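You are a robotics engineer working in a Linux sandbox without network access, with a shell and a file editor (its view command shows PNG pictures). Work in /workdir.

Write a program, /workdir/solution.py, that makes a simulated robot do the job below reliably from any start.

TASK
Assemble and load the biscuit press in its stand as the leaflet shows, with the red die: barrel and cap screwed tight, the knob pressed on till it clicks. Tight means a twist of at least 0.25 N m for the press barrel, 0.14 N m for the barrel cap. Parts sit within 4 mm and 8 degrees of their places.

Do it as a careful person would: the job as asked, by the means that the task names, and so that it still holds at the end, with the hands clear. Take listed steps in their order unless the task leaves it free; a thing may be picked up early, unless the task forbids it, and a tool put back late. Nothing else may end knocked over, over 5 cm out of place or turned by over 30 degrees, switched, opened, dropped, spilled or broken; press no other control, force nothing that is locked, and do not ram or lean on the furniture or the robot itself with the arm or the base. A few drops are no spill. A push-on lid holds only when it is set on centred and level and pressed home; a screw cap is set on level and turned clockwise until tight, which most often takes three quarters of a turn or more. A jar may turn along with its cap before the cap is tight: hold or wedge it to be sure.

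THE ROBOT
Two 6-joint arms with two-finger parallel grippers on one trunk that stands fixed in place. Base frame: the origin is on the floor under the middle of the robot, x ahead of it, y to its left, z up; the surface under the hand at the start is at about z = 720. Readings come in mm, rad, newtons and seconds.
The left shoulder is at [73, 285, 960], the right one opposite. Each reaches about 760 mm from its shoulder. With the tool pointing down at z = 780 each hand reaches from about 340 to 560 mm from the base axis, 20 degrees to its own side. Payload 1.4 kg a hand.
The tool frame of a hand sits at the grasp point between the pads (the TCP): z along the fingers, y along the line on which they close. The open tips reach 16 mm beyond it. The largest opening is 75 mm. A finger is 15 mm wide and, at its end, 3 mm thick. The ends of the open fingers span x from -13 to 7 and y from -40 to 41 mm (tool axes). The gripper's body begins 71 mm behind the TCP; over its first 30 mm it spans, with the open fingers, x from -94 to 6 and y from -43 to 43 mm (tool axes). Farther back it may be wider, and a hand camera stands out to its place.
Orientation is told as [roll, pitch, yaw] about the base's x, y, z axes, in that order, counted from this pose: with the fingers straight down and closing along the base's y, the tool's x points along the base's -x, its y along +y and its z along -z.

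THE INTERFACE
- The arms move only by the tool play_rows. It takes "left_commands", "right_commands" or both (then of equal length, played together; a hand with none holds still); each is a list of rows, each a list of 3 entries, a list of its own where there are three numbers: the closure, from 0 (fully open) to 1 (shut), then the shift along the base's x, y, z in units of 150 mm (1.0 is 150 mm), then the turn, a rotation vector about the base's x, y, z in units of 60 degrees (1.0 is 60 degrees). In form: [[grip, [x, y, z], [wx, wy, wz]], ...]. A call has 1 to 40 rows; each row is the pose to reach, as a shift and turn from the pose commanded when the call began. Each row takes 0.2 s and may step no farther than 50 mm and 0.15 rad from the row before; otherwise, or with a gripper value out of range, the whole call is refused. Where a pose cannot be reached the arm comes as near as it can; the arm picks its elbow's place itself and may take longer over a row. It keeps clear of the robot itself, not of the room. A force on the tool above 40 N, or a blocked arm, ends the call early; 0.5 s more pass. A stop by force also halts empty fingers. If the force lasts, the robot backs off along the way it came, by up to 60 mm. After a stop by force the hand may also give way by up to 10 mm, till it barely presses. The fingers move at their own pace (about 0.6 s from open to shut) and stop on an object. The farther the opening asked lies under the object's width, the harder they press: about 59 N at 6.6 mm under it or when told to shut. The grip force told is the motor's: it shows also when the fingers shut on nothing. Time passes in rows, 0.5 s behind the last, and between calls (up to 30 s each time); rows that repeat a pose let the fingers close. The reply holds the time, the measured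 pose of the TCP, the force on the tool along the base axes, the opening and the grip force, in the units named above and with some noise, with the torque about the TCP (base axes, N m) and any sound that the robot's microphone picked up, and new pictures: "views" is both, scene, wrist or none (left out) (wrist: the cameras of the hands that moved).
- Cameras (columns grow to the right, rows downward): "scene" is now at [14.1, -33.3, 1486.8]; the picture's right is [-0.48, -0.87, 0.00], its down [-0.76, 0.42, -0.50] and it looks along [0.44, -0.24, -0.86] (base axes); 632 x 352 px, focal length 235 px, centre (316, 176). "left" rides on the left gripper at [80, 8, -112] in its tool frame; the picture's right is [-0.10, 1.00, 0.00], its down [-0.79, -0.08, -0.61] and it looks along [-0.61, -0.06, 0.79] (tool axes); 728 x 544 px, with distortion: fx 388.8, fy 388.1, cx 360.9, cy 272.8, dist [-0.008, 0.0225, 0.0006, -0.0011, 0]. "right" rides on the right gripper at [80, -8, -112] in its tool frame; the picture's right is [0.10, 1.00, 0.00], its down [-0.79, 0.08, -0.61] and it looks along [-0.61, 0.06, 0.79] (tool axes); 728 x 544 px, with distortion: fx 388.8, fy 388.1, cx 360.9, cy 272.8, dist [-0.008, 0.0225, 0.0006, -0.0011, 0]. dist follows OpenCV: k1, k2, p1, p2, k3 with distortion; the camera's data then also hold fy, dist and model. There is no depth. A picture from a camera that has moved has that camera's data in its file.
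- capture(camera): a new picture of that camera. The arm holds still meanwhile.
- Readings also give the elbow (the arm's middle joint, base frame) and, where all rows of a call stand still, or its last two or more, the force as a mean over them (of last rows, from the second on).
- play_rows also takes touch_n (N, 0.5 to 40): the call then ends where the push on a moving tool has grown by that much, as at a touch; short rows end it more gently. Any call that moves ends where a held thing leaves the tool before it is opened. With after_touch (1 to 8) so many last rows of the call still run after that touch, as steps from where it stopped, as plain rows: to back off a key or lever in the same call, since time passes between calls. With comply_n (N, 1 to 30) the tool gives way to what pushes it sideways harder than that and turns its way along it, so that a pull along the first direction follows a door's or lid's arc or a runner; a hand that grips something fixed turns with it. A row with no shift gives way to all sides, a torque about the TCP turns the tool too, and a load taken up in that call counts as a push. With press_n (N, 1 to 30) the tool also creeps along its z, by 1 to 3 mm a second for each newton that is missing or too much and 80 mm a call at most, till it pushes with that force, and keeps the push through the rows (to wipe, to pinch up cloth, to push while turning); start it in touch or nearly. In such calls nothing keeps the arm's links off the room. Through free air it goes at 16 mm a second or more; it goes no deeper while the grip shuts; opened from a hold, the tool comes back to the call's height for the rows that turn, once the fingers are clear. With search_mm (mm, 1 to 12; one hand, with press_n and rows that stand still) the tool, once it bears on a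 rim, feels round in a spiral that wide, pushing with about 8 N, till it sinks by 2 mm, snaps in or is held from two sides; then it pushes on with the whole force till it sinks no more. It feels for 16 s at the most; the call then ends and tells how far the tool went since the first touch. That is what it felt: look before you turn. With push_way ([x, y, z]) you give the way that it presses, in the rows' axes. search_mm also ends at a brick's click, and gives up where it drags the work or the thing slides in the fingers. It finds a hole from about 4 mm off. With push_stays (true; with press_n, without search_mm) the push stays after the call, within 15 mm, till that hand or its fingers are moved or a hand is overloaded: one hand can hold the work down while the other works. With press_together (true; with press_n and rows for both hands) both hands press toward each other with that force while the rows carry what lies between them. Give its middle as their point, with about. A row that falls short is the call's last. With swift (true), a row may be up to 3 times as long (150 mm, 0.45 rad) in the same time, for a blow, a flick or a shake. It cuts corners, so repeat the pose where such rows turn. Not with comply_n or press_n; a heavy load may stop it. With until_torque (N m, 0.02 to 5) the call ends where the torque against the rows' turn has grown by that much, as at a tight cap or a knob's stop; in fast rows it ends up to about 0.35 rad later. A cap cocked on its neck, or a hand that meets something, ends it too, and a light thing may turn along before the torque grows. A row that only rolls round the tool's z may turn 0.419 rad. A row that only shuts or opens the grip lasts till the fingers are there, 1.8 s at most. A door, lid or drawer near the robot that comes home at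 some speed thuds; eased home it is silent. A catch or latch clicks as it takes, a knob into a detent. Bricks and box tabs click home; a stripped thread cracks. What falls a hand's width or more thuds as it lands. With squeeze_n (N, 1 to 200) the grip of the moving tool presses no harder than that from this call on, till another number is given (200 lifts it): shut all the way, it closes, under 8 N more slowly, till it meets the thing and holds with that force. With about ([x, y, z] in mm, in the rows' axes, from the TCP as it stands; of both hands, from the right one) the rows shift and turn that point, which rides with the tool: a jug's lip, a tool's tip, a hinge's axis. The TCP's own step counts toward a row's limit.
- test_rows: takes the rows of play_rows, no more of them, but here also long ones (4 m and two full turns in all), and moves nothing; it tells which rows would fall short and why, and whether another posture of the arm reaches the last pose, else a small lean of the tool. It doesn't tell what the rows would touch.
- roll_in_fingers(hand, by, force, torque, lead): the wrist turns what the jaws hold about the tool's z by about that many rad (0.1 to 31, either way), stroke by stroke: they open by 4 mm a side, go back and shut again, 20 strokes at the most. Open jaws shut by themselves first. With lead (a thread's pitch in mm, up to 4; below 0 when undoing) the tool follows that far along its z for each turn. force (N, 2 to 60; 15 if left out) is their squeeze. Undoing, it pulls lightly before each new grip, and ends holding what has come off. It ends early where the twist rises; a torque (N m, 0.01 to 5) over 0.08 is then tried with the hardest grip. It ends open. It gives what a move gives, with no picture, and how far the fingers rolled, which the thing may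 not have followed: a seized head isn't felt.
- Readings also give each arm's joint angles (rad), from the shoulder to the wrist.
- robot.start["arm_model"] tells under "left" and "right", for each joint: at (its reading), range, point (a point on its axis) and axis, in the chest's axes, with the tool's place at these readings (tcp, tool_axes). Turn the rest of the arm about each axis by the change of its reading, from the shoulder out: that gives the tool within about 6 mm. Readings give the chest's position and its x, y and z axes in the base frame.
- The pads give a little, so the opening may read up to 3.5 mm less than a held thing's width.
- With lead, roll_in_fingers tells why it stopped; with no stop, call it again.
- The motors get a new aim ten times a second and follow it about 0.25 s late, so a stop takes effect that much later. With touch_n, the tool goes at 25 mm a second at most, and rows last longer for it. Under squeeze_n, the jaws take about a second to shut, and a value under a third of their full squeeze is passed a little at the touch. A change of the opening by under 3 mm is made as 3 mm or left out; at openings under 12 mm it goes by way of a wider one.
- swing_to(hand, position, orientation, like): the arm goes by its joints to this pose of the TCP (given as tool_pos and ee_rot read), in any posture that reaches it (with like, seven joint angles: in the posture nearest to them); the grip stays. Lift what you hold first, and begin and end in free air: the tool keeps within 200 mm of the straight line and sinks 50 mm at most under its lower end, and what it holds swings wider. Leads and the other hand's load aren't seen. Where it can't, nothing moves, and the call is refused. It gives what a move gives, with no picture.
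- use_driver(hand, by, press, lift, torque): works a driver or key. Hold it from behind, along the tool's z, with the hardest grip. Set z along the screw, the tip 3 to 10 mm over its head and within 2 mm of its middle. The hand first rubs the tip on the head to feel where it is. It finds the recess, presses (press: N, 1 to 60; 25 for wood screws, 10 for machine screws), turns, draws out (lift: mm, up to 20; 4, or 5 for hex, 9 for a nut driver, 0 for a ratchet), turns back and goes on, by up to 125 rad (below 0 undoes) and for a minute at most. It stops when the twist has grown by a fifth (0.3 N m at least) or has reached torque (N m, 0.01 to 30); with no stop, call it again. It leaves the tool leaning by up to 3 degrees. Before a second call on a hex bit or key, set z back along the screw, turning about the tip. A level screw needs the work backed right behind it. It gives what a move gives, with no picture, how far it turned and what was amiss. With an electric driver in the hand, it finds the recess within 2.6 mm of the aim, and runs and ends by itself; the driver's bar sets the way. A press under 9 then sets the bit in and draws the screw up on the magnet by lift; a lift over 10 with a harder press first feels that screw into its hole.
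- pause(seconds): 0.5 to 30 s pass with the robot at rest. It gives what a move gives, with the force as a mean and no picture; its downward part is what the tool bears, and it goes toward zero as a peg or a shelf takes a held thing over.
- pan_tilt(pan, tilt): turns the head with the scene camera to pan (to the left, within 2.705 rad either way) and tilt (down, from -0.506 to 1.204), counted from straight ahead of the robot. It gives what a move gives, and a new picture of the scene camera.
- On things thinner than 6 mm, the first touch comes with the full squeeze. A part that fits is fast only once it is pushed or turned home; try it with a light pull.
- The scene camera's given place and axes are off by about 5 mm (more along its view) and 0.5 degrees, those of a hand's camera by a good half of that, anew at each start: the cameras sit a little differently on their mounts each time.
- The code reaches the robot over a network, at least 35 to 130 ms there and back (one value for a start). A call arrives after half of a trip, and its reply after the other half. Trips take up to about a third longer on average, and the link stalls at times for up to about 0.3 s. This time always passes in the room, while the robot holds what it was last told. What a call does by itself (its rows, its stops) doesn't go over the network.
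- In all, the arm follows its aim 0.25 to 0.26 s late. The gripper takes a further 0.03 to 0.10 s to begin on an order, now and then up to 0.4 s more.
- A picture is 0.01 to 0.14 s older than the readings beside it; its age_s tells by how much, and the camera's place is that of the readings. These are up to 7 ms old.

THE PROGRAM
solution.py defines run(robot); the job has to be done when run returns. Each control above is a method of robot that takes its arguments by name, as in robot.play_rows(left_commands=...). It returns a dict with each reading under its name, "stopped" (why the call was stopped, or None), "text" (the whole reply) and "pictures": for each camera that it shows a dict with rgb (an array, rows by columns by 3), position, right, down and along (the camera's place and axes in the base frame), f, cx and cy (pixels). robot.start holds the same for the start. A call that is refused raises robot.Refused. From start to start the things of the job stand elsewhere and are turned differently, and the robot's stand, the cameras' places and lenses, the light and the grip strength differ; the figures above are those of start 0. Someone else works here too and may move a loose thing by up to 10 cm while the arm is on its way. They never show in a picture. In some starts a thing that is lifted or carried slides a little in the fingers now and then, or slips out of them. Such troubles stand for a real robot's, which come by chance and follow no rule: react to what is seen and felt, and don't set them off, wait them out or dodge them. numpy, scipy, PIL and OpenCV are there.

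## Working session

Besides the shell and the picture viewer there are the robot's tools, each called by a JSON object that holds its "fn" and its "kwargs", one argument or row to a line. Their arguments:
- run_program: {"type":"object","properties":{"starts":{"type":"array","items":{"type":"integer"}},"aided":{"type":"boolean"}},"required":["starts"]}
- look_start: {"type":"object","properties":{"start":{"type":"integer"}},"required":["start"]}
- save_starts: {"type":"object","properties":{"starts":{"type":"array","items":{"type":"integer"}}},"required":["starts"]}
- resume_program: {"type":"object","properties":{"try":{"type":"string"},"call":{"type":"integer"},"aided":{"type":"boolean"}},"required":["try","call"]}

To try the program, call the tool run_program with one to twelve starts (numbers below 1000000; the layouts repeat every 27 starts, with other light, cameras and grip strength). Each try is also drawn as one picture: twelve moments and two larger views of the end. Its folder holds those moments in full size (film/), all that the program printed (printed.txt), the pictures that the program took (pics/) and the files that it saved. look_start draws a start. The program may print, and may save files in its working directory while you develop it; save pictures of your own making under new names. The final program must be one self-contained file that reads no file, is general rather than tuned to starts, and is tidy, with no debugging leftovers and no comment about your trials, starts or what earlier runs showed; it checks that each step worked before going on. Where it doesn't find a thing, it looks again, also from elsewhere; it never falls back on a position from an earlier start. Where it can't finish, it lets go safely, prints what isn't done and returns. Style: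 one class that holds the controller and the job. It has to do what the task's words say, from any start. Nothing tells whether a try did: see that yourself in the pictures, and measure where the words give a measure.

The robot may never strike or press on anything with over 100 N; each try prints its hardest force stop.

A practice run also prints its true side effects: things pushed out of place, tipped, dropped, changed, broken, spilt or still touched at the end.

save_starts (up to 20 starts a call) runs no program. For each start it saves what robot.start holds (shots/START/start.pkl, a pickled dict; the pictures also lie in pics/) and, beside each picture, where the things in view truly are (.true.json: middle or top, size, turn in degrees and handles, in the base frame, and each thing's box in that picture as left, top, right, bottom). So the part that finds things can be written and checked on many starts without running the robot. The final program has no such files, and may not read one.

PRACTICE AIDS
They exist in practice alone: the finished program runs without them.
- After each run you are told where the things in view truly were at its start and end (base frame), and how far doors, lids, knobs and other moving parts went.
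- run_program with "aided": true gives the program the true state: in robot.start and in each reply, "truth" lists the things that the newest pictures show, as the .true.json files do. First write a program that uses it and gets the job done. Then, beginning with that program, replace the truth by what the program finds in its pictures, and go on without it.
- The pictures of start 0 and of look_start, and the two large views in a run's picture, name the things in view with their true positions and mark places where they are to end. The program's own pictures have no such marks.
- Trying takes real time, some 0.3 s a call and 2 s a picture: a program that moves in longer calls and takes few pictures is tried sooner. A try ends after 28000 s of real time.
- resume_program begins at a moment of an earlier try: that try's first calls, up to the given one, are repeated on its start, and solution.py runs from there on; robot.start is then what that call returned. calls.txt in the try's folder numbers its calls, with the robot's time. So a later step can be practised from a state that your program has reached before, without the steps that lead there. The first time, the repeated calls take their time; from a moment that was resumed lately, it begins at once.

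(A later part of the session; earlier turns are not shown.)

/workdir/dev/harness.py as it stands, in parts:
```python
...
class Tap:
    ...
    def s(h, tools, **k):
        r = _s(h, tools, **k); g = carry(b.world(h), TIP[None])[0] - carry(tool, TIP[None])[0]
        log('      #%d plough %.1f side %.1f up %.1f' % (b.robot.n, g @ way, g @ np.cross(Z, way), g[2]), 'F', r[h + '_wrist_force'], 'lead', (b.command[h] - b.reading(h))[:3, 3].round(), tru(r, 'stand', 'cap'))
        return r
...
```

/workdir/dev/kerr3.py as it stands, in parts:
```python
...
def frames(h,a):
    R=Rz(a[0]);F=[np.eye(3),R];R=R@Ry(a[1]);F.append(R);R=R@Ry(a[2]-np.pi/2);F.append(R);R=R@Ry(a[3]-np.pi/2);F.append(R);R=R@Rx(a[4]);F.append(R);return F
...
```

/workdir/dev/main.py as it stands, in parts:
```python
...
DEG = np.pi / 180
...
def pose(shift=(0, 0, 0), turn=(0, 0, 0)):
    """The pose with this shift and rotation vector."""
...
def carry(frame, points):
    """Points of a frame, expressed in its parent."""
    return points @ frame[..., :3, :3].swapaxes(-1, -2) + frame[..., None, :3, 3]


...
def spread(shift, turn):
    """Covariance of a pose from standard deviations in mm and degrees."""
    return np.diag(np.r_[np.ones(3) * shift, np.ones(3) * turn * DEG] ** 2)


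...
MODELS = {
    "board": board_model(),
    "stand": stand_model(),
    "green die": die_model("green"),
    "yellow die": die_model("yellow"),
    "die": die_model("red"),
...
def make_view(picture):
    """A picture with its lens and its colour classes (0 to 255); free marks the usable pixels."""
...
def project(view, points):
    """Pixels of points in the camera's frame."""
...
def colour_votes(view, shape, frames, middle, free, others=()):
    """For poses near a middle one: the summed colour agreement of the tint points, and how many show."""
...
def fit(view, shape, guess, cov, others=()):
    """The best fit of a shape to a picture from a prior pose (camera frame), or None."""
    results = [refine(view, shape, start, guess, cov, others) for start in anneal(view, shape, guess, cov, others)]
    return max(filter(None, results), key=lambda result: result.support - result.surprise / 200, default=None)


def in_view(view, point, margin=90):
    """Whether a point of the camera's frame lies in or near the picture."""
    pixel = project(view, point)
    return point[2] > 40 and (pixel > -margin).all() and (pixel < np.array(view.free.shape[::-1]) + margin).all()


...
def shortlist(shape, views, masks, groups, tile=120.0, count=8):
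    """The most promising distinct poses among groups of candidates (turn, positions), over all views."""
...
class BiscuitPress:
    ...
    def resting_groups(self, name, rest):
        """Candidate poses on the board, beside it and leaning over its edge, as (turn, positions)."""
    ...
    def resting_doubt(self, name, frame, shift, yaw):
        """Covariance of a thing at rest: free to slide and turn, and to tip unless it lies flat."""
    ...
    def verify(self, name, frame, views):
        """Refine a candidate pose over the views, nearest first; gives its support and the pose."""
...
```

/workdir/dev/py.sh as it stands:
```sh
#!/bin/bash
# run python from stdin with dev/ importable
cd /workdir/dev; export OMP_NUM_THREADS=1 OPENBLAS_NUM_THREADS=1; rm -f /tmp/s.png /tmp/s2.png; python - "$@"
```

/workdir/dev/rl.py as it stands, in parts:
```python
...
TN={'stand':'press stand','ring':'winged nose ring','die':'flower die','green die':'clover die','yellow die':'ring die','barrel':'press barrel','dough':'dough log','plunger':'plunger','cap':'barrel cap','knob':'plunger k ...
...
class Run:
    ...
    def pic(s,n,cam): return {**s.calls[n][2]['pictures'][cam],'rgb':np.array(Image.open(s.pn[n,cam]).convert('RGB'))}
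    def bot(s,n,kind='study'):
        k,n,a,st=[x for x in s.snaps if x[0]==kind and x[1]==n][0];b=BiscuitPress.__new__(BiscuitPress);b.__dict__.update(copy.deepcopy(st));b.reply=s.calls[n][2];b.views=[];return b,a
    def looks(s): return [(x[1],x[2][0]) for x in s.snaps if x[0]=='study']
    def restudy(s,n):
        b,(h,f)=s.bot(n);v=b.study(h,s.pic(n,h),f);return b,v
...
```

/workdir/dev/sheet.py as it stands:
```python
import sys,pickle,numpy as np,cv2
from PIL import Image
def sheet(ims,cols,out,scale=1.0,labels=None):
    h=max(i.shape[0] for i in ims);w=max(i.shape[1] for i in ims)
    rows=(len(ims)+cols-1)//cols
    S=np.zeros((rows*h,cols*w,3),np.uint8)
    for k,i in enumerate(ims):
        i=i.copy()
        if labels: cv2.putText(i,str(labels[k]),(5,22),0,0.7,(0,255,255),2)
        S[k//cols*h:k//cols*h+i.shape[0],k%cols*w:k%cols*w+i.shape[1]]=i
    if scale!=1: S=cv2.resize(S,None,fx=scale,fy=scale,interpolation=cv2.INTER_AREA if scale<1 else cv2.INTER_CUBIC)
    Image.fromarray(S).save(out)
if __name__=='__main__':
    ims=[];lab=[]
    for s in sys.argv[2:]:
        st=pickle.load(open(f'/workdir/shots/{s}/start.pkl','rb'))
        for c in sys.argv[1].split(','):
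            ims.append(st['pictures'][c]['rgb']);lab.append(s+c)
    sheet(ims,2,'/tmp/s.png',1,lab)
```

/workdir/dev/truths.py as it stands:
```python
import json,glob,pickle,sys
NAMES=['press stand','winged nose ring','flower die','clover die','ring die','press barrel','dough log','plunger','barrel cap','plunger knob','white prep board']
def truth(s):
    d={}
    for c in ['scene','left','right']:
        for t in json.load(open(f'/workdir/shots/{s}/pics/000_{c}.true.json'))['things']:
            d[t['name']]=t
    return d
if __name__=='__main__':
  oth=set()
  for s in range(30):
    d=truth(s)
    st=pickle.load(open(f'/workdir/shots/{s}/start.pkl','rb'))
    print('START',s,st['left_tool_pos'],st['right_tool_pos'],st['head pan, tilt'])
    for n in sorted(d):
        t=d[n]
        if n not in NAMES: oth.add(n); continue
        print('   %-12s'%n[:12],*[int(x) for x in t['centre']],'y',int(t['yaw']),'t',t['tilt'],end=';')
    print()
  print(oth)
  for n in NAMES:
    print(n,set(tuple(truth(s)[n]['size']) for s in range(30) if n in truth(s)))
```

{"fn": "run_program", "kwargs": {
  "starts": [59,62,67,77,80,58,64,76],
  "aided": true
}}

```text
start 59: the program ran to its end; ended at 1156 s after 492 calls; force stops 0; side effects: none; picture: runs/032_start59/film.png
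truly, at the start (base frame, mm): press stand middle [450.0, 0.0, 744.0], turned -105.0 degrees; winged nose ring middle [268.0, 139.0, 741.0], turned 87.0 degrees; flower die middle [270.0, 308.0, 734.0], turned -82.0 degrees; dough log middle [512.0, -272.0, 765.0], turned 65.0 degrees; plunger middle [445.0, -216.0, 763.0], turned 95.0 degrees; press barrel middle [449.0, 228.0, 757.0], turned -8.0 degrees; barrel cap middle [309.0, -87.0, 739.0], turned -113.0 degrees; plunger knob middle [375.0, -176.0, 744.0], turned 22.0 degrees; white prep board middle [415.0, 55.0, 725.0], turned -88.0 degrees; clover die middle [411.0, 320.0, 734.0], turned -88.0 degrees; ring die middle [491.0, 298.0, 734.0], turned -88.0 degrees; biscuit press leaflet middle [764.0, 195.0, 1005.0], turned -88.0 degrees; pasta roller crank middle [753.0, -195.0, 928.0], turned to -0.0 degrees (shut 0.0, open 360.0)
truly, at the end (base frame, mm): press stand middle [450.0, 1.0, 744.0], turned -105.0 degrees; winged nose ring middle [450.0, 0.0, 758.0], turned -105.0 degrees; plunger middle [451.0, 0.0, 862.0], turned -141.0 degrees; press barrel middle [450.0, 0.0, 809.0], turned -33.0 degrees; barrel cap middle [450.0, 0.0, 857.0], turned 81.0 degrees; plunger knob middle [451.0, 0.0, 898.0], turned 48.0 degrees; sugared doughnut middle [428.0, -519.0, 888.0]; clover die middle [411.0, 320.0, 734.0], turned -88.0 degrees; sugared doughnut middle [520.0, -521.0, 888.0]; doughnut tray middle [475.0, -580.0, 878.0], turned -90.0 degrees; sugared doughnut middle [430.0, -638.0, 888.0]; ring die middle [491.0, 298.0, 734.0], turned -88.0 degrees; cooking apple middle [371.0, -474.0, 666.0], turned -8.0 degrees; sugared doughnut middle [521.0, -638.0, 888.0]; cooking apple middle [379.0, -567.0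, 666.0], turned -29.0 degrees; cooking apple middle [485.0, -467.0, 666.0], turned 2.0 degrees
truly, parts that move: pasta roller crank turns from 0 (shut) to 360 (open) degrees: -0 at the start, -0 to -0 on the way, -0 at the end; cooking apple basket slides from 0 (shut) to 250 (open) mm: 0 at the start, 0 to 0 on the way, 0 at the end

start 62: the program ran to its end; ended at 1147 s after 489 calls; force stops 0; side effects: none; picture: runs/032_start62/film.png
truly, at the start (base frame, mm): press stand middle [369.0, 11.0, 744.0], turned -163.0 degrees; winged nose ring middle [366.0, 254.0, 742.0], turned 13.0 degrees; flower die middle [305.0, 160.0, 732.0], turned 155.0 degrees; dough log middle [518.0, 27.0, 765.0], turned 73.0 degrees; plunger middle [464.0, -298.0, 763.0], turned -101.0 degrees; press barrel middle [589.0, 55.0, 757.0], turned 6.0 degrees; barrel cap middle [387.0, -221.0, 739.0], turned -172.0 degrees; plunger knob middle [471.0, -124.0, 744.0], turned 84.0 degrees; white prep board middle [455.0, 0.0, 725.0], turned -90.0 degrees; clover die middle [460.0, 265.0, 734.0], turned -90.0 degrees; sugared doughnut middle [478.0, -569.0, 888.0]; ring die middle [540.0, 240.0, 734.0], turned -90.0 degrees; cooking apple middle [421.0, -524.0, 666.0], turned -8.0 degrees; pasta roller crank middle [803.0, -245.0, 928.0], turned to -0.0 degrees (shut 0.0, open 360.0)
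truly, at the end (base frame, mm): press stand middle [369.0, 11.0, 744.0], turned -163.0 degrees; winged nose ring middle [369.0, 11.0, 758.0], turned 16.0 degrees; plunger middle [369.0, 11.0, 862.0], turned -6.0 degrees; press barrel middle [369.0, 11.0, 809.0], turned -30.0 degrees; barrel cap middle [369.0, 11.0, 857.0], turned 118.0 degrees; plunger knob middle [369.0, 11.0, 898.0], turned 159.0 degrees; sugared doughnut middle [478.0, -569.0, 888.0]; clover die middle [460.0, 265.0, 734.0], turned -90.0 degrees; sugared doughnut middle [570.0, -571.0, 888.0]; doughnut tray middle [525.0, -630.0, 878.0], turned -90.0 degrees; sugared doughnut middle [480.0, -688.0, 888.0]; ring die middle [540.0, 240.0, 734.0], turned -90.0 degrees; cooking apple middle [421.0, -524.0, 666.0], turned -8.0 degrees; cooking apple middle [429.0, -617.0, 666.0], turned -29.0 degrees; sugared doughnut middle [571.0, -688.0, 888.0]
truly, parts that move: pasta roller crank turns from 0 (shut) to 360 (open) degrees: -0 at the start, -0 to -0 on the way, -0 at the end; cooking apple basket slides from 0 (shut) to 250 (open) mm: 0 at the start, 0 to 0 on the way, 0 at the end

start 67: the program ran to its end; ended at 1133 s after 477 calls; force stops 0; side effects: none; picture: runs/032_start67/film.png
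truly, at the start (base frame, mm): press stand middle [325.0, -65.0, 744.0], turned -51.0 degrees; winged nose ring middle [355.0, 237.0, 742.0], turned 154.0 degrees; flower die middle [317.0, 343.0, 734.0], turned 94.0 degrees; dough log middle [314.0, -233.0, 765.0], turned -100.0 degrees; plunger middle [416.0, -249.0, 763.0], turned -54.0 degrees; press barrel middle [548.0, 149.0, 757.0], turned 133.0 degrees; barrel cap middle [540.0, 14.0, 739.0], turned -53.0 degrees; plunger knob middle [514.0, -254.0, 744.0], turned 102.0 degrees; white prep board middle [412.0, 53.0, 725.0], turned -92.0 degrees; clover die middle [427.0, 318.0, 734.0], turned -92.0 degrees; sugared doughnut middle [428.0, -519.0, 888.0]; ring die middle [506.0, 290.0, 734.0], turned -92.0 degrees; sugared doughnut middle [520.0, -521.0, 888.0]; pasta roller crank middle [753.0, -195.0, 928.0], turned to -0.0 degrees (shut 0.0, open 360.0); cooking apple middle [371.0, -474.0, 666.0], turned -8.0 degrees; biscuit press leaflet middle [749.0, 149.0, 1005.0], turned -90.0 degrees
truly, at the end (base frame, mm): press stand middle [325.0, -65.0, 744.0], turned -51.0 degrees; winged nose ring middle [325.0, -65.0, 758.0], turned 128.0 degrees; plunger middle [326.0, -65.0, 862.0], turned 62.0 degrees; press barrel middle [325.0, -65.0, 809.0], turned 116.0 degrees; barrel cap middle [325.0, -65.0, 857.0], turned 77.0 degrees; plunger knob middle [326.0, -65.0, 898.0], turned 132.0 degrees; sugared doughnut middle [428.0, -519.0, 888.0]; clover die middle [427.0, 318.0, 734.0], turned -92.0 degrees; sugared doughnut middle [520.0, -521.0, 888.0]; doughnut tray middle [475.0, -580.0, 878.0], turned -90.0 degrees; sugared doughnut middle [430.0, -638.0, 888.0]; ring die middle [506.0, 290.0,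 734.0], turned -92.0 degrees; cooking apple middle [371.0, -474.0, 666.0], turned -8.0 degrees; cooking apple middle [379.0, -567.0, 666.0], turned -29.0 degrees; cooking apple middle [485.0, -467.0, 666.0], turned 2.0 degrees; cooking apple basket middle [459.0, -568.0, 669.0], slid to 0.0 (shut 0.0, open 250.0)
truly, parts that move: pasta roller crank turns from 0 (shut) to 360 (open) degrees: -0 at the start, -0 to -0 on the way, -0 at the end; cooking apple basket slides from 0 (shut) to 250 (open) mm: 0 at the start, 0 to 0 on the way, 0 at the end

start 77: the program ran to its end; ended at 1114 s after 485 calls; force stops 0; side effects: none; picture: runs/032_start77/film.png
truly, at the start (base frame, mm): press stand middle [470.0, -111.0, 744.0], turned 143.0 degrees; winged nose ring middle [254.0, -91.0, 739.0], turned -77.0 degrees; flower die middle [324.0, 243.0, 734.0], turned 14.0 degrees; dough log middle [521.0, -240.0, 765.0], turned -173.0 degrees; plunger middle [531.0, -446.0, 763.0], turned 5.0 degrees; press barrel middle [539.0, 40.0, 757.0], turned 17.0 degrees; barrel cap middle [311.0, -262.0, 739.0], turned -78.0 degrees; plunger knob middle [450.0, -338.0, 744.0], turned -5.0 degrees; white prep board middle [405.0, -100.0, 725.0], turned -90.0 degrees; clover die middle [410.0, 165.0, 734.0], turned -90.0 degrees; ring die middle [490.0, 140.0, 734.0], turned -90.0 degrees; pasta roller crank middle [753.0, -345.0, 928.0], turned to -0.0 degrees (shut 0.0, open 360.0); sugared doughnut middle [520.0, -671.0, 888.0]; cooking apple middle [371.0, -624.0, 666.0], turned -8.0 degrees; cooking apple middle [485.0, -617.0, 666.0], turned 2.0 degrees; doughnut tray middle [475.0, -730.0, 878.0], turned -90.0 degrees
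truly, at the end (base frame, mm): press stand middle [470.0, -111.0, 744.0], turned 142.0 degrees; winged nose ring middle [469.0, -111.0, 758.0], turned 141.0 degrees; plunger middle [469.0, -111.0, 862.0], turned 23.0 degrees; press barrel middle [469.0, -111.0, 809.0], turned -178.0 degrees; barrel cap middle [469.0, -111.0, 857.0], turned -171.0 degrees; plunger knob middle [469.0, -111.0, 898.0], turned 76.0 degrees; sugared doughnut middle [428.0, -669.0, 888.0]; clover die middle [410.0, 165.0, 734.0], turned -90.0 degrees; sugared doughnut middle [520.0, -671.0, 888.0]; white prep board middle [405.0, -100.0, 725.0], turned -90.0 degrees; ring die middle [490.0, 140.0, 734.0], turned -90.0 degrees; doughnut tray middle [475.0, -730.0, 878.0], turned -90.0 degrees; cooking apple middle [371.0, -624.0, 666.0], turned -8.0 degrees
truly, parts that move: pasta roller crank turns from 0 (shut) to 360 (open) degrees: -0 at the start, -0 to -0 on the way, -0 at the end; pasta roller front roll turns from 0 (shut) to 360 (open) degrees: 0 at the start, 0 to 0 on the way, 0 at the end; cooking apple basket slides from 0 (shut) to 250 (open) mm: 0 at the start, 0 to 0 on the way, 0 at the end

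start 80: the program ran to its end; ended at 1160 s after 513 calls; force stops 0; side effects: none; picture: runs/032_start80/film.png
truly, at the start (base frame, mm): press stand middle [542.0, -115.0, 744.0], turned 155.0 degrees; winged nose ring middle [303.0, -105.0, 742.0], turned -73.0 degrees; flower die middle [446.0, 132.0, 734.0], turned -13.0 degrees; dough log middle [381.0, -417.0, 765.0], turned 73.0 degrees; plunger middle [457.0, -289.0, 763.0], turned 178.0 degrees; press barrel middle [359.0, 272.0, 757.0], turned 124.0 degrees; barrel cap middle [300.0, -358.0, 739.0], turned -19.0 degrees; plunger knob middle [377.0, -190.0, 744.0], turned -3.0 degrees; white prep board middle [428.0, -62.0, 725.0], turned -90.0 degrees; clover die middle [434.0, 203.0, 734.0], turned -90.0 degrees; ring die middle [514.0, 178.0, 734.0], turned -90.0 degrees; sugared doughnut middle [428.0, -619.0, 888.0]; sugared doughnut middle [520.0, -621.0, 888.0]
truly, at the end (base frame, mm): press stand middle [542.0, -116.0, 744.0], turned 154.0 degrees; winged nose ring middle [542.0, -116.0, 758.0], turned -27.0 degrees; plunger middle [543.0, -116.0, 862.0], turned 137.0 degrees; press barrel middle [543.0, -116.0, 809.0], turned -44.0 degrees; barrel cap middle [543.0, -116.0, 857.0], turned -80.0 degrees; plunger knob middle [543.0, -116.0, 898.0], turned 57.0 degrees; sugared doughnut middle [428.0, -619.0, 888.0]; clover die middle [434.0, 203.0, 734.0], turned -90.0 degrees; sugared doughnut middle [520.0, -621.0, 888.0]; doughnut tray middle [475.0, -680.0, 878.0], turned -90.0 degrees; cooking apple middle [371.0, -574.0, 666.0], turned -8.0 degrees; ring die middle [514.0, 178.0, 734.0], turned -90.0 degrees; sugared doughnut middle [430.0, -738.0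, 888.0]; white prep board middle [428.0, -62.0, 725.0], turned -90.0 degrees; cooking apple middle [485.0, -567.0, 666.0], turned 2.0 degrees
truly, parts that move: pasta roller crank turns from 0 (shut) to 360 (open) degrees: -0 at the start, -0 to -0 on the way, -0 at the end; pasta roller front roll turns from 0 (shut) to 360 (open) degrees: 0 at the start, 0 to 0 on the way, 0 at the end; pasta roller back roll turns from 0 (shut) to 360 (open) degrees: -0 at the start, -0 to -0 on the way, -0 at the end; cooking apple basket slides from 0 (shut) to 250 (open) mm: 0 at the start, 0 to 0 on the way, 0 at the end

start 58: the program ran to its end; ended at 1210 s after 528 calls; force stops 0; side effects: none; picture: runs/032_start58/film.png
truly, at the start (base frame, mm): press stand middle [385.0, 0.0, 744.0], turned -90.0 degrees; winged nose ring middle [422.0, 153.0, 742.0], turned -97.0 degrees; flower die middle [548.0, 116.0, 734.0], turned 52.0 degrees; dough log middle [503.0, -80.0, 765.0], turned -6.0 degrees; plunger middle [245.0, -185.0, 758.0], turned -9.0 degrees; press barrel middle [302.0, 323.0, 757.0], turned -153.0 degrees; barrel cap middle [520.0, -164.0, 739.0], turned -60.0 degrees; plunger knob middle [400.0, -305.0, 744.0], turned 48.0 degrees; white prep board middle [405.0, 0.0, 725.0], turned -90.0 degrees; clover die middle [410.0, 265.0, 734.0], turned -90.0 degrees; ring die middle [490.0, 240.0, 734.0], turned -90.0 degrees; pasta roller crank middle [753.0, -245.0, 928.0], turned to -0.0 degrees (shut 0.0, open 360.0); cooking apple middle [371.0, -524.0, 666.0], turned -8.0 degrees
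truly, at the end (base frame, mm): press stand middle [385.0, 0.0, 744.0], turned -90.0 degrees; winged nose ring middle [385.0, 1.0, 758.0], turned -91.0 degrees; plunger middle [385.0, 0.0, 862.0], turned 126.0 degrees; press barrel middle [385.0, 1.0, 809.0], turned 33.0 degrees; barrel cap middle [385.0, 1.0, 857.0], turned 114.0 degrees; plunger knob middle [385.0, 0.0, 898.0], turned 63.0 degrees; clover die middle [410.0, 265.0, 734.0], turned -90.0 degrees; sugared doughnut middle [520.0, -571.0, 888.0]; doughnut tray middle [475.0, -630.0, 878.0], turned -90.0 degrees; ring die middle [490.0, 240.0, 734.0], turned -90.0 degrees; sugared doughnut middle [430.0, -688.0, 888.0]; cooking apple middle [371.0, -524.0, 666.0], turned -8.0 degrees; sugared doughnut middle [521.0, -688.0, 888.0]; cooking apple middle [485.0, -517.0, 666.0], turned 2.0 degrees; cooking apple middle [379.0, -617.0, 666.0], turned -29.0 degrees
truly, parts that move: pasta roller crank turns from 0 (shut) to 360 (open) degrees: -0 at the start, -0 to -0 on the way, -0 at the end; cooking apple basket slides from 0 (shut) to 250 (open) mm: 0 at the start, 0 to 0 on the way, 0 at the end

start 64: the program ran to its end; ended at 1198 s after 539 calls; force stops 0; side effects: none; picture: runs/032_start64/film.png
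truly, at the start (base frame, mm): press stand middle [370.0, -17.0, 744.0], turned -30.0 degrees; winged nose ring middle [386.0, 209.0, 742.0], turned 98.0 degrees; flower die middle [342.0, 314.0, 734.0], turned 95.0 degrees; dough log middle [643.0, -239.0, 740.0], turned 93.0 degrees; plunger middle [404.0, -213.0, 763.0], turned -173.0 degrees; press barrel middle [611.0, -135.0, 754.0], turned 20.0 degrees; barrel cap middle [548.0, 13.0, 739.0], turned -55.0 degrees; plunger knob middle [482.0, -151.0, 744.0], turned 45.0 degrees; white prep board middle [455.0, 0.0, 725.0], turned -90.0 degrees; clover die middle [460.0, 265.0, 734.0], turned -90.0 degrees; ring die middle [540.0, 240.0, 734.0], turned -90.0 degrees
truly, at the end (base frame, mm): press stand middle [370.0, -17.0, 744.0], turned -31.0 degrees; winged nose ring middle [370.0, -17.0, 758.0], turned -31.0 degrees; plunger middle [369.0, -17.0, 862.0], turned -130.0 degrees; press barrel middle [370.0, -17.0, 809.0], turned 2.0 degrees; barrel cap middle [370.0, -17.0, 857.0], turned 102.0 degrees; plunger knob middle [369.0, -17.0, 898.0], turned 95.0 degrees; sugared doughnut middle [478.0, -569.0, 888.0]; clover die middle [460.0, 265.0, 734.0], turned -90.0 degrees; sugared doughnut middle [570.0, -571.0, 888.0]; doughnut tray middle [525.0, -630.0, 878.0], turned -90.0 degrees; sugared doughnut middle [480.0, -688.0, 888.0]; ring die middle [540.0, 240.0, 734.0], turned -90.0 degrees; cooking apple middle [421.0, -524.0, 666.0], turned -8.0 degrees; sugared doughnut middle [571.0, -688.0, 888.0]; cooking apple middle [429.0, -617.0, 666.0], turned -29.0 degrees; cooking apple middle [535.0, -517.0, 666.0], turned 2.0 degrees
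truly, parts that move: pasta roller crank turns from 0 (shut) to 360 (open) degrees: -0 at the start, -0 to -0 on the way, -0 at the end; cooking apple basket slides from 0 (shut) to 250 (open) mm: 0 at the start, 0 to 0 on the way, 0 at the end

start 76: the program ran to its end; ended at 161 s after 46 calls; force stops 0; side effects: none; picture: runs/032_start76/film.png
truly, at the start (base frame, mm): press stand middle [501.0, 74.0, 744.0], turned 120.0 degrees; winged nose ring middle [306.0, 123.0, 742.0], turned 126.0 degrees; flower die middle [363.0, 32.0, 734.0], turned 167.0 degrees; dough log middle [438.0, -51.0, 765.0], turned -60.0 degrees; plunger middle [549.0, -164.0, 763.0], turned -26.0 degrees; press barrel middle [590.0, -26.0, 757.0], turned 126.0 degrees; barrel cap middle [636.0, 149.0, 739.0], turned 132.0 degrees; plunger knob middle [754.0, -128.0, 744.0], turned -98.0 degrees; clover die middle [319.0, 283.0, 734.0], turned -47.0 degrees; white prep board middle [497.0, 87.0, 725.0], turned -47.0 degrees; ring die middle [394.0, 320.0, 734.0], turned -47.0 degrees; green prep board middle [537.0, 113.0, 590.0], turned -45.0 degrees
truly, at the end (base frame, mm): press stand middle [501.0, 74.0, 744.0], turned 120.0 degrees; winged nose ring middle [306.0, 123.0, 742.0], turned 126.0 degrees; flower die middle [363.0, 32.0, 734.0], turned 167.0 degrees; dough log middle [438.0, -51.0, 765.0], turned -60.0 degrees; plunger middle [549.0, -164.0, 763.0], turned -26.0 degrees; press barrel middle [590.0, -26.0, 757.0], turned 126.0 degrees; barrel cap middle [636.0, 149.0, 739.0], turned 132.0 degrees; plunger knob middle [754.0, -128.0, 744.0], turned -98.0 degrees; clover die middle [319.0, 283.0, 734.0], turned -47.0 degrees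; ring die middle [394.0, 320.0, 734.0], turned -47.0 degrees; biscuit press leaflet middle [665.0, 429.0, 1006.0], turned -47.0 degrees; white prep board middle [497.0, 87.0, 725.0], turned -47.0 degrees
Not done: fitting the ring, die, barrel, dough, plunger, cap, knob (the ring is out of reach).
```

```bash
cd /workdir; cut -c1-220 runs/032_start76/out.txt | head -70
```

```text
#0 t0 survey
#3 t6 find stand 1 views -> True 1.2s
   #5 look left left:0.85/4 stand:0.66/3 board:0.65/5
   #7 look left left:0.95/1 !stand:0.33/4 board:0.72/4
   #9 look left stand:0.65/2 board:0.77/10
   #11 look left stand:0.62/7 board:0.63/8
   #13 look left stand:0.93/1 board:0.50/14
   #16 look right right:0.94/5 stand:0.87/3 board:0.72/7
   #18 look right right:0.89/0 stand:0.79/2 board:0.74/8
   #20 look right stand:0.71/1 board:0.72/5
   #22 look right stand:0.67/3 board:0.87/2
   #24 look right stand:0.40/2 board:0.78/13
#24 t47 find green die 10 views -> True 1.7s
#24 t47 find yellow die 10 views -> True 2.6s
#24 t47 find die 10 views -> True 2.8s
#24 t47 find knob 10 views -> True 2.0s
#24 t47 find dough 10 views -> True 5.6s
#24 t47 find cap 10 views -> True 39.2s
#24 t47 find barrel 10 views -> True 33.1s
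#24 t47 find ring 10 views -> True 39.9s
#24 t47 find plunger 10 views -> True 1.2s
#24 t47 secure barrel
#24 t47 advance ring
#24 t47 plan ring -> R{hand=left cost=5.13 spots=()} 7.9s
#24 t47 pick ring R{hand=left cost=5.13 spots=()}
   #27 look left board:0.74/4 green:0.53/0 !ring:0.23/11
#27 t85 advance ring
#27 t85 locate ring
   #30 look left board:1.00/4 green:0.78/0 yellow:0.94/1
   #32 look left stand:0.46/0 board:0.76/4 green:0.78/0 yellow:0.97/1 die:0.86/1 dough:0.90/0 plunger:0.74/0
#32 t98 find ring 2 views 0.55 -> False 7.0s
   #34 look left stand:0.65/3 board:0.87/3 !die:0.24/6 knob:0.77/0 dough:0.55/9 cap:0.72/0 barrel:0.53/0 plunger:0.46/1
   #36 look left stand:0.64/2 board:0.74/2 green:0.82/3 yellow:0.97/1 !die:0.23/0 cap:0.50/1 barrel:0.43/0
   #38 look left stand:0.64/2 board:0.58/1 green:0.78/1 yellow:0.98/1 die:0.87/10 dough:0.85/3 plunger:0.66/3
   #41 look right stand:0.75/4 board:0.96/1 green:0.96/1 yellow:0.97/0 die:0.92/4 knob:0.92/4 dough:0.89/7 cap:0.65/2 barrel:0.80/9 plunger:0.79/12
   #43 look right stand:0.70/2 board:1.00/1 knob:0.96/0 dough:0.94/2 cap:0.73/1 barrel:0.83/3 plunger:0.89/0
   #45 look right stand:0.60/0 board:0.95/5 knob:0.92/5 cap:0.79/2 barrel:0.78/16 plunger:0.84/2
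#45 t127 find ring 8 views 0.40 -> True 26.7s
#45 t127 withdraw
end board None [488.2  98.7 724.6]<0 [488.2  98.7 730. ]<0
end stand board [492.6  87.  743.3]<1 [11.3 -5.2 -0.7]<1
end green die board [305.8 291.  734.1]<0 [-265.     5.1    0.2]<0
end yellow die board [380.2 329.2 733.9]<0 [-240.    84.9   -0.1]<0
end die board [355.3  41.  734.4]<2 [ -52.3 -135.3    0.5]<2
end knob board [ 750.8 -110.3  744. ]<0 [333.3  40.2  -0.2]<0
end dough board [432.7 -39.9 765. ]<1 [  59.8 -137.3    0.2]<1
end cap board [626.  165.5 737.5]<19 [ 49.1 142.   -1.4]<19
end barrel board [585.2 -11.1 756.5]<90 [96.9 -1.1 26.6]<90
end ring board [914.8   2.5 764.6]<89 [356.6 240.9  34.3]<89
end plunger board [ 547.4 -151.1  762.7]<0 [ 219.5 -133.3   -0.6]<0
```

```bash
cd /workdir/dev; for s in 59 62 67 77 80 58 64; do echo "== $s"; grep -E "STOP|rub|enter.*False|recover|locate|set_down|click_on|tighten.*False|Trace" /workdir/runs/032_start$s/out.txt | cut -c1-70 | sed -E 's/ t[0-9]+ / /; s/ [0-9.]+s$//; s/ st\[.*//; s/^ +//' | tr '\n' ';' | cut -c1-900; echo; done
```

```text
== 59
#57 rub ring x1 26.5 -> 23.7 (25.8);#59 rub ring x1 22.1 -> 16.1 (20.0);#88 locate barrel;#97 locate barrel;#281 locate cap;#487 click_on left -> True;

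== 62
#59 locate die;#95 rub die x3 24.9 -> 25.0 (22.7);#107 locate barrel;#484 click_on right -> True;

== 67
#36 set_down left barrel ([442.5  51.6 756.8]<90);#101 locate barrel;#472 click_on right -> True;

== 77
#38 set_down left barrel ([378.8  17.4 730. ]<0);#73 rub ring x1 22.9 -> 17.2 (20.0);#480 click_on right -> True;

== 80
#36 set_down left barrel ([430.6  -9.7 730. ]<0);#74 rub ring x2 27.7 -> 21.5 (25.8);#508 click_on right -> True;

== 58
#37 set_down left barrel ([ 437. -143.  730.]<0);#90 locate die;#123 rub die x3 24.0 -> 24.0 (23.5);#135 rub die x3 24.1 -> 24.3 (23.5);#152 rub die x3 24.1 -> 24.4 (23.5);#165 rub die x3 23.9 -> 23.3 (23.5);#309 locate plunger;#523 click_on right -> True;

== 64
#36 set_down right barrel ([ 505.4 -240.4  730. ]<0);#76 rub ring x2 26.5 -> 23.4 (25.8);#79 rub ring x2 21.9 -> 17.0 (20.0);#220 tighten left barrel -> False;#267 set_down right dough ([ 355.2 -299.8  730. ]<0);#534 click_on right -> True;
```

```bash
cd /workdir/dev; ./py.sh <<'E'
from rl import *
r=Run(32,76);ims=[];lab=[]
b,_=r.bot(45,'studied')
T={t['name']:t for c in r.calls for t in c[2].get('truth',[])};B=T['white prep board'];Bp=pose([*B['centre'][:2],730],Z*B['yaw']*DEG)
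c=carry(inv(Bp),np.array([T[TN['ring']]['centre']]));print('ring in board',c,T[TN['ring']])
for k,h in r.looks():
    bb,(hh,eye)=r.bot(k,'studied');v=make_view(r.pic(k,h));p=carry(inv(eye),c)[0];u=project(v,p)
    print(k,h,u.round(),round(p[2]),TN['ring'] in [t['name'] for t in r.calls[k][2]['truth']])
    if in_view(v,p,30):
        im=r.pic(k,h)['rgb'].copy();cv2.circle(im,tuple(int(x) for x in u),55,(0,255,0),1);ims.append(np.ascontiguousarray(im[::-1,::-1]));lab.append(k)
sheet(ims[:8],4,'/tmp/s.png',0.5,lab)
E
```

```text
ring in board [[-156.6 -115.1   12. ]] {'name': 'winged nose ring', 'centre': [306.0, 123.0, 742.0], 'size': [88.0, 58.0, 24.0], 'yaw': 126.0, 'tilt': 0, 'foot_top_z': [730.0, 754.0]}
5 left [ 465. -355.] 142 True
7 left [ 36. -47.] 181 True
9 left [309.   1.] 247 True
11 left [297. 173.] 340 True
13 left [218. 249.] 389 True
16 right [629. 199.] 249 True
18 right [ 591. -283.] 142 True
20 right [629.  91.] 272 True
22 right [1061. -126.] 196 True
24 right [3027. -998.] 65 True
27 left [ 60. 643.] 198 True
30 left [-126. -433.] 169 True
32 left [ 74. 256.] 362 True
34 left [310.   8.] 251 True
36 left [295. 174.] 339 True
38 left [214. 249.] 390 True
41 right [637.  96.] 275 True
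43 right [1040. -108.] 200 True
45 right [2842. -880.] 70 True
```

View /tmp/s.png

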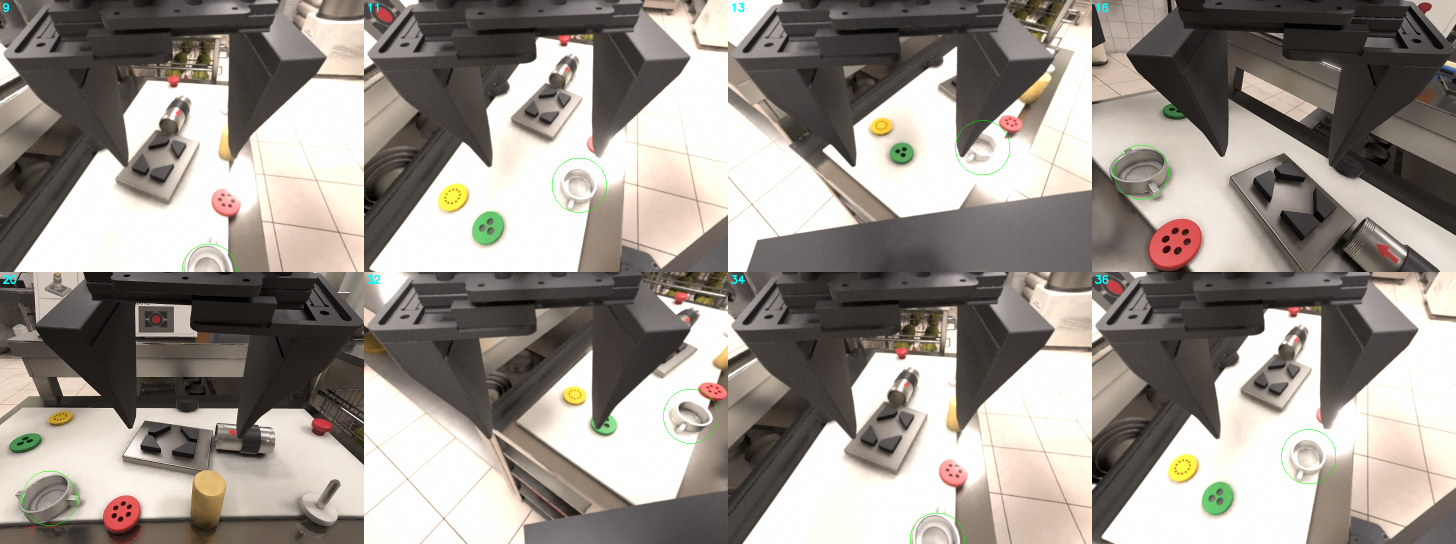

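```bash
cd /workdir/dev; cat t_find.py; ./py.sh <<'E'
from rl import *
np.set_printoptions(precision=2)
r=Run(32,76)
def views(ks):
    out=[]
    for k,h in r.looks():
        if k in ks:
            b,v=r.restudy(k);v.k=k;out.append(v)
    return out
V=views(range(25));b,_=r.bot(24,'secure');b.frames.pop('ring')
T={t['name']:t for c in r.calls for t in c[2].get('truth',[])};B=T['white prep board']
tr=pose((-156.6,-115.1,0),Z*(126-B['yaw'])*DEG)
print('verify truth',b.verify('ring',tr,V)[0])
for v in V:
    if in_view(v,carry(inv(v.eye)@tr,MODELS['ring'].centre[None])[0],0):
        cov=b.resting_doubt('ring',tr,4,6);x=fit(v,MODELS['ring'],inv(v.eye)@tr,cov+spread(.5,.5))
        print(v.k,'none' if x is None else 'sup %.2f surprise %.0f n %d share %.2f d %.0f'%(x.support,x.surprise,x.count,x.share,norm(x.frame[:3,3])),x and (v.eye@x.frame)[:3,3], x and colour_votes(v,MODELS['ring'],x.frame[None],x.frame,v.free))
masks=[v.free.copy() for v in V]
for rest in (0,90,180):
  for g in shortlist(MODELS['ring'],V,masks,b.resting_groups('ring',rest)):
    s,f=b.verify('ring',g,V);print(rest,g[:3,3].round(),'yaw %.0f'%(np.arctan2(g[1,0],g[0,0])/DEG),'%.2f'%s,f[:3,3].round())
E
```

```text
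from t_rel import *
for d in [d for n in sys.argv[1].split(',') for d in dirs(n)]:
    if len(sys.argv)>2 and d.split('start')[-1] not in sys.argv[2].split(','): continue
    r=Run(d);L=r.looks()[:10];b,_=r.bot(L[0][0]);b.lost=set();b.sounds=[];views=[];prev=L[0][0]
    for n,h in L:
        for i in range(prev,n+1): b.note(r.calls[i][2])
        prev=n;views.append(b.study(h,r.pic(n,h),r.bot(n)[1][1]))
    out=[];t=time.time();V=BiscuitPress.verify
    for name in MODELS:
        if name in b.frames: continue
        sc=[];b.verify=lambda *a:(sc.append(V(b,*a)),sc[-1])[1]
        ok=b.find(name,views)
        sc.sort(key=lambda x:-x[0]);c=lambda f:carry(f,MODELS[name].centre[None])[0]
        second=next((x[0] for x in sc if norm(c(x[1])-c(sc[0][1]))>8 or x[1][:3,2]@sc[0][1][:3,2]<0 or name=='ring' and abs(x[1][:3,0]@sc[0][1][:3,0])<.98),0)
        e=terr(b,r.start,name) if ok else None
        flip=ok and name=='barrel' and np.cos(np.arctan2(*b.world(name)[1::-1,2])-truth(r.start%27)[TN[name]]['yaw']*DEG)
        out.append('%s %.2f/%.2f'%(name.replace(' die','')[:3],sc[0][0] if sc else 0,second)+(' MISSING' if not ok else ' BAD %s %.0f'%e if norm(e[0])>5 or abs(e[1])>6 else '')+(' dir%.0f'%flip if flip else ''))
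    print(d.split('/')[-1],'%.0fs'%(time.time()-t),' | '.join(out),flush=True)
verify truth 0.5827914071604313
9 sup 0.62 surprise 0 n 206 share 0.43 d 315 [-157.68 -113.93   -0.09] (array([8.]), array([8.]))
11 sup 0.44 surprise 1 n 465 share 1.00 d 366 [-157.85 -114.61   -0.07] (array([16.]), array([16.]))
13 sup 0.33 surprise 2 n 299 share 0.71 d 424 [-158.9  -110.08   -0.09] (array([10.]), array([10.]))
16 sup 0.72 surprise 2 n 407 share 1.00 d 315 [-157.86 -114.11    0.59] (array([16.]), array([16.]))
20 sup 0.77 surprise 1 n 413 share 1.00 d 363 [-158.   -113.69    0.15] (array([16.]), array([16.]))
0 [-160. -115.   -0.] yaw 150 0.46 [-158. -114.   -0.]
0 [ 45. 136.  -1.] yaw 0 0.00 [ 50. 136.  -2.]
0 [366. -10.  -1.] yaw 76 0.36 [367.  -5.  -3.]
0 [120. -10.  -0.] yaw 30 0.00 [120. -10.  -0.]
0 [-75. 151.  -1.] yaw 28 0.40 [-79. 153.  13.]
0 [381. -75.  -1.] yaw 90 0.28 [378. -73.   1.]
0 [ 55. 150. -10.] yaw 30 0.00 [ 53. 146. -10.]
0 [361.   5.  -1.] yaw 90 0.28 [363.   1.  -3.]
90 [-373.   70.   34.] yaw 180 0.39 [-375.   72.   33.]
90 [-373.   50.   34.] yaw 180 0.38 [-373.   51.   34.]
90 [-397.   50.   34.] yaw 0 0.44 [-397.   50.   33.]
90 [-397.   75.   34.] yaw 0 0.48 [-400.   81.   34.]
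90 [-373.   35.   34.] yaw 180 0.44 [-371.   32.   34.]
90 [-373.   85.   34.] yaw 180 0.53 [-375.   85.   34.]
90 [426. 180.  34.] yaw 156 0.47 [425. 179.  34.]
90 [-402.   35.   34.] yaw 0 0.43 [-396.   28.   33.]
180 [-160. -115.   24.] yaw 180 0.44 [-158. -114.   24.]
180 [ 205. -154.   23.] yaw 180 0.00 [ 209. -152.   19.]
180 [ 45. 144.  22.] yaw -74 0.00 [ 48. 145.  20.]
180 [ 130. -154.   23.] yaw 180 0.28 [ 130. -159.   22.]
180 [ 55. 155.  14.] yaw -15 0.00 [ 52. 158.  14.]
180 [-160.  164.   22.] yaw -166 0.36 [-159.  167.   22.]
180 [ 220. -154.   23.] yaw 180 0.00 [ 216. -157.   21.]
180 [-175.  164.   22.] yaw -166 0.36 [-178.  168.    9.]
```

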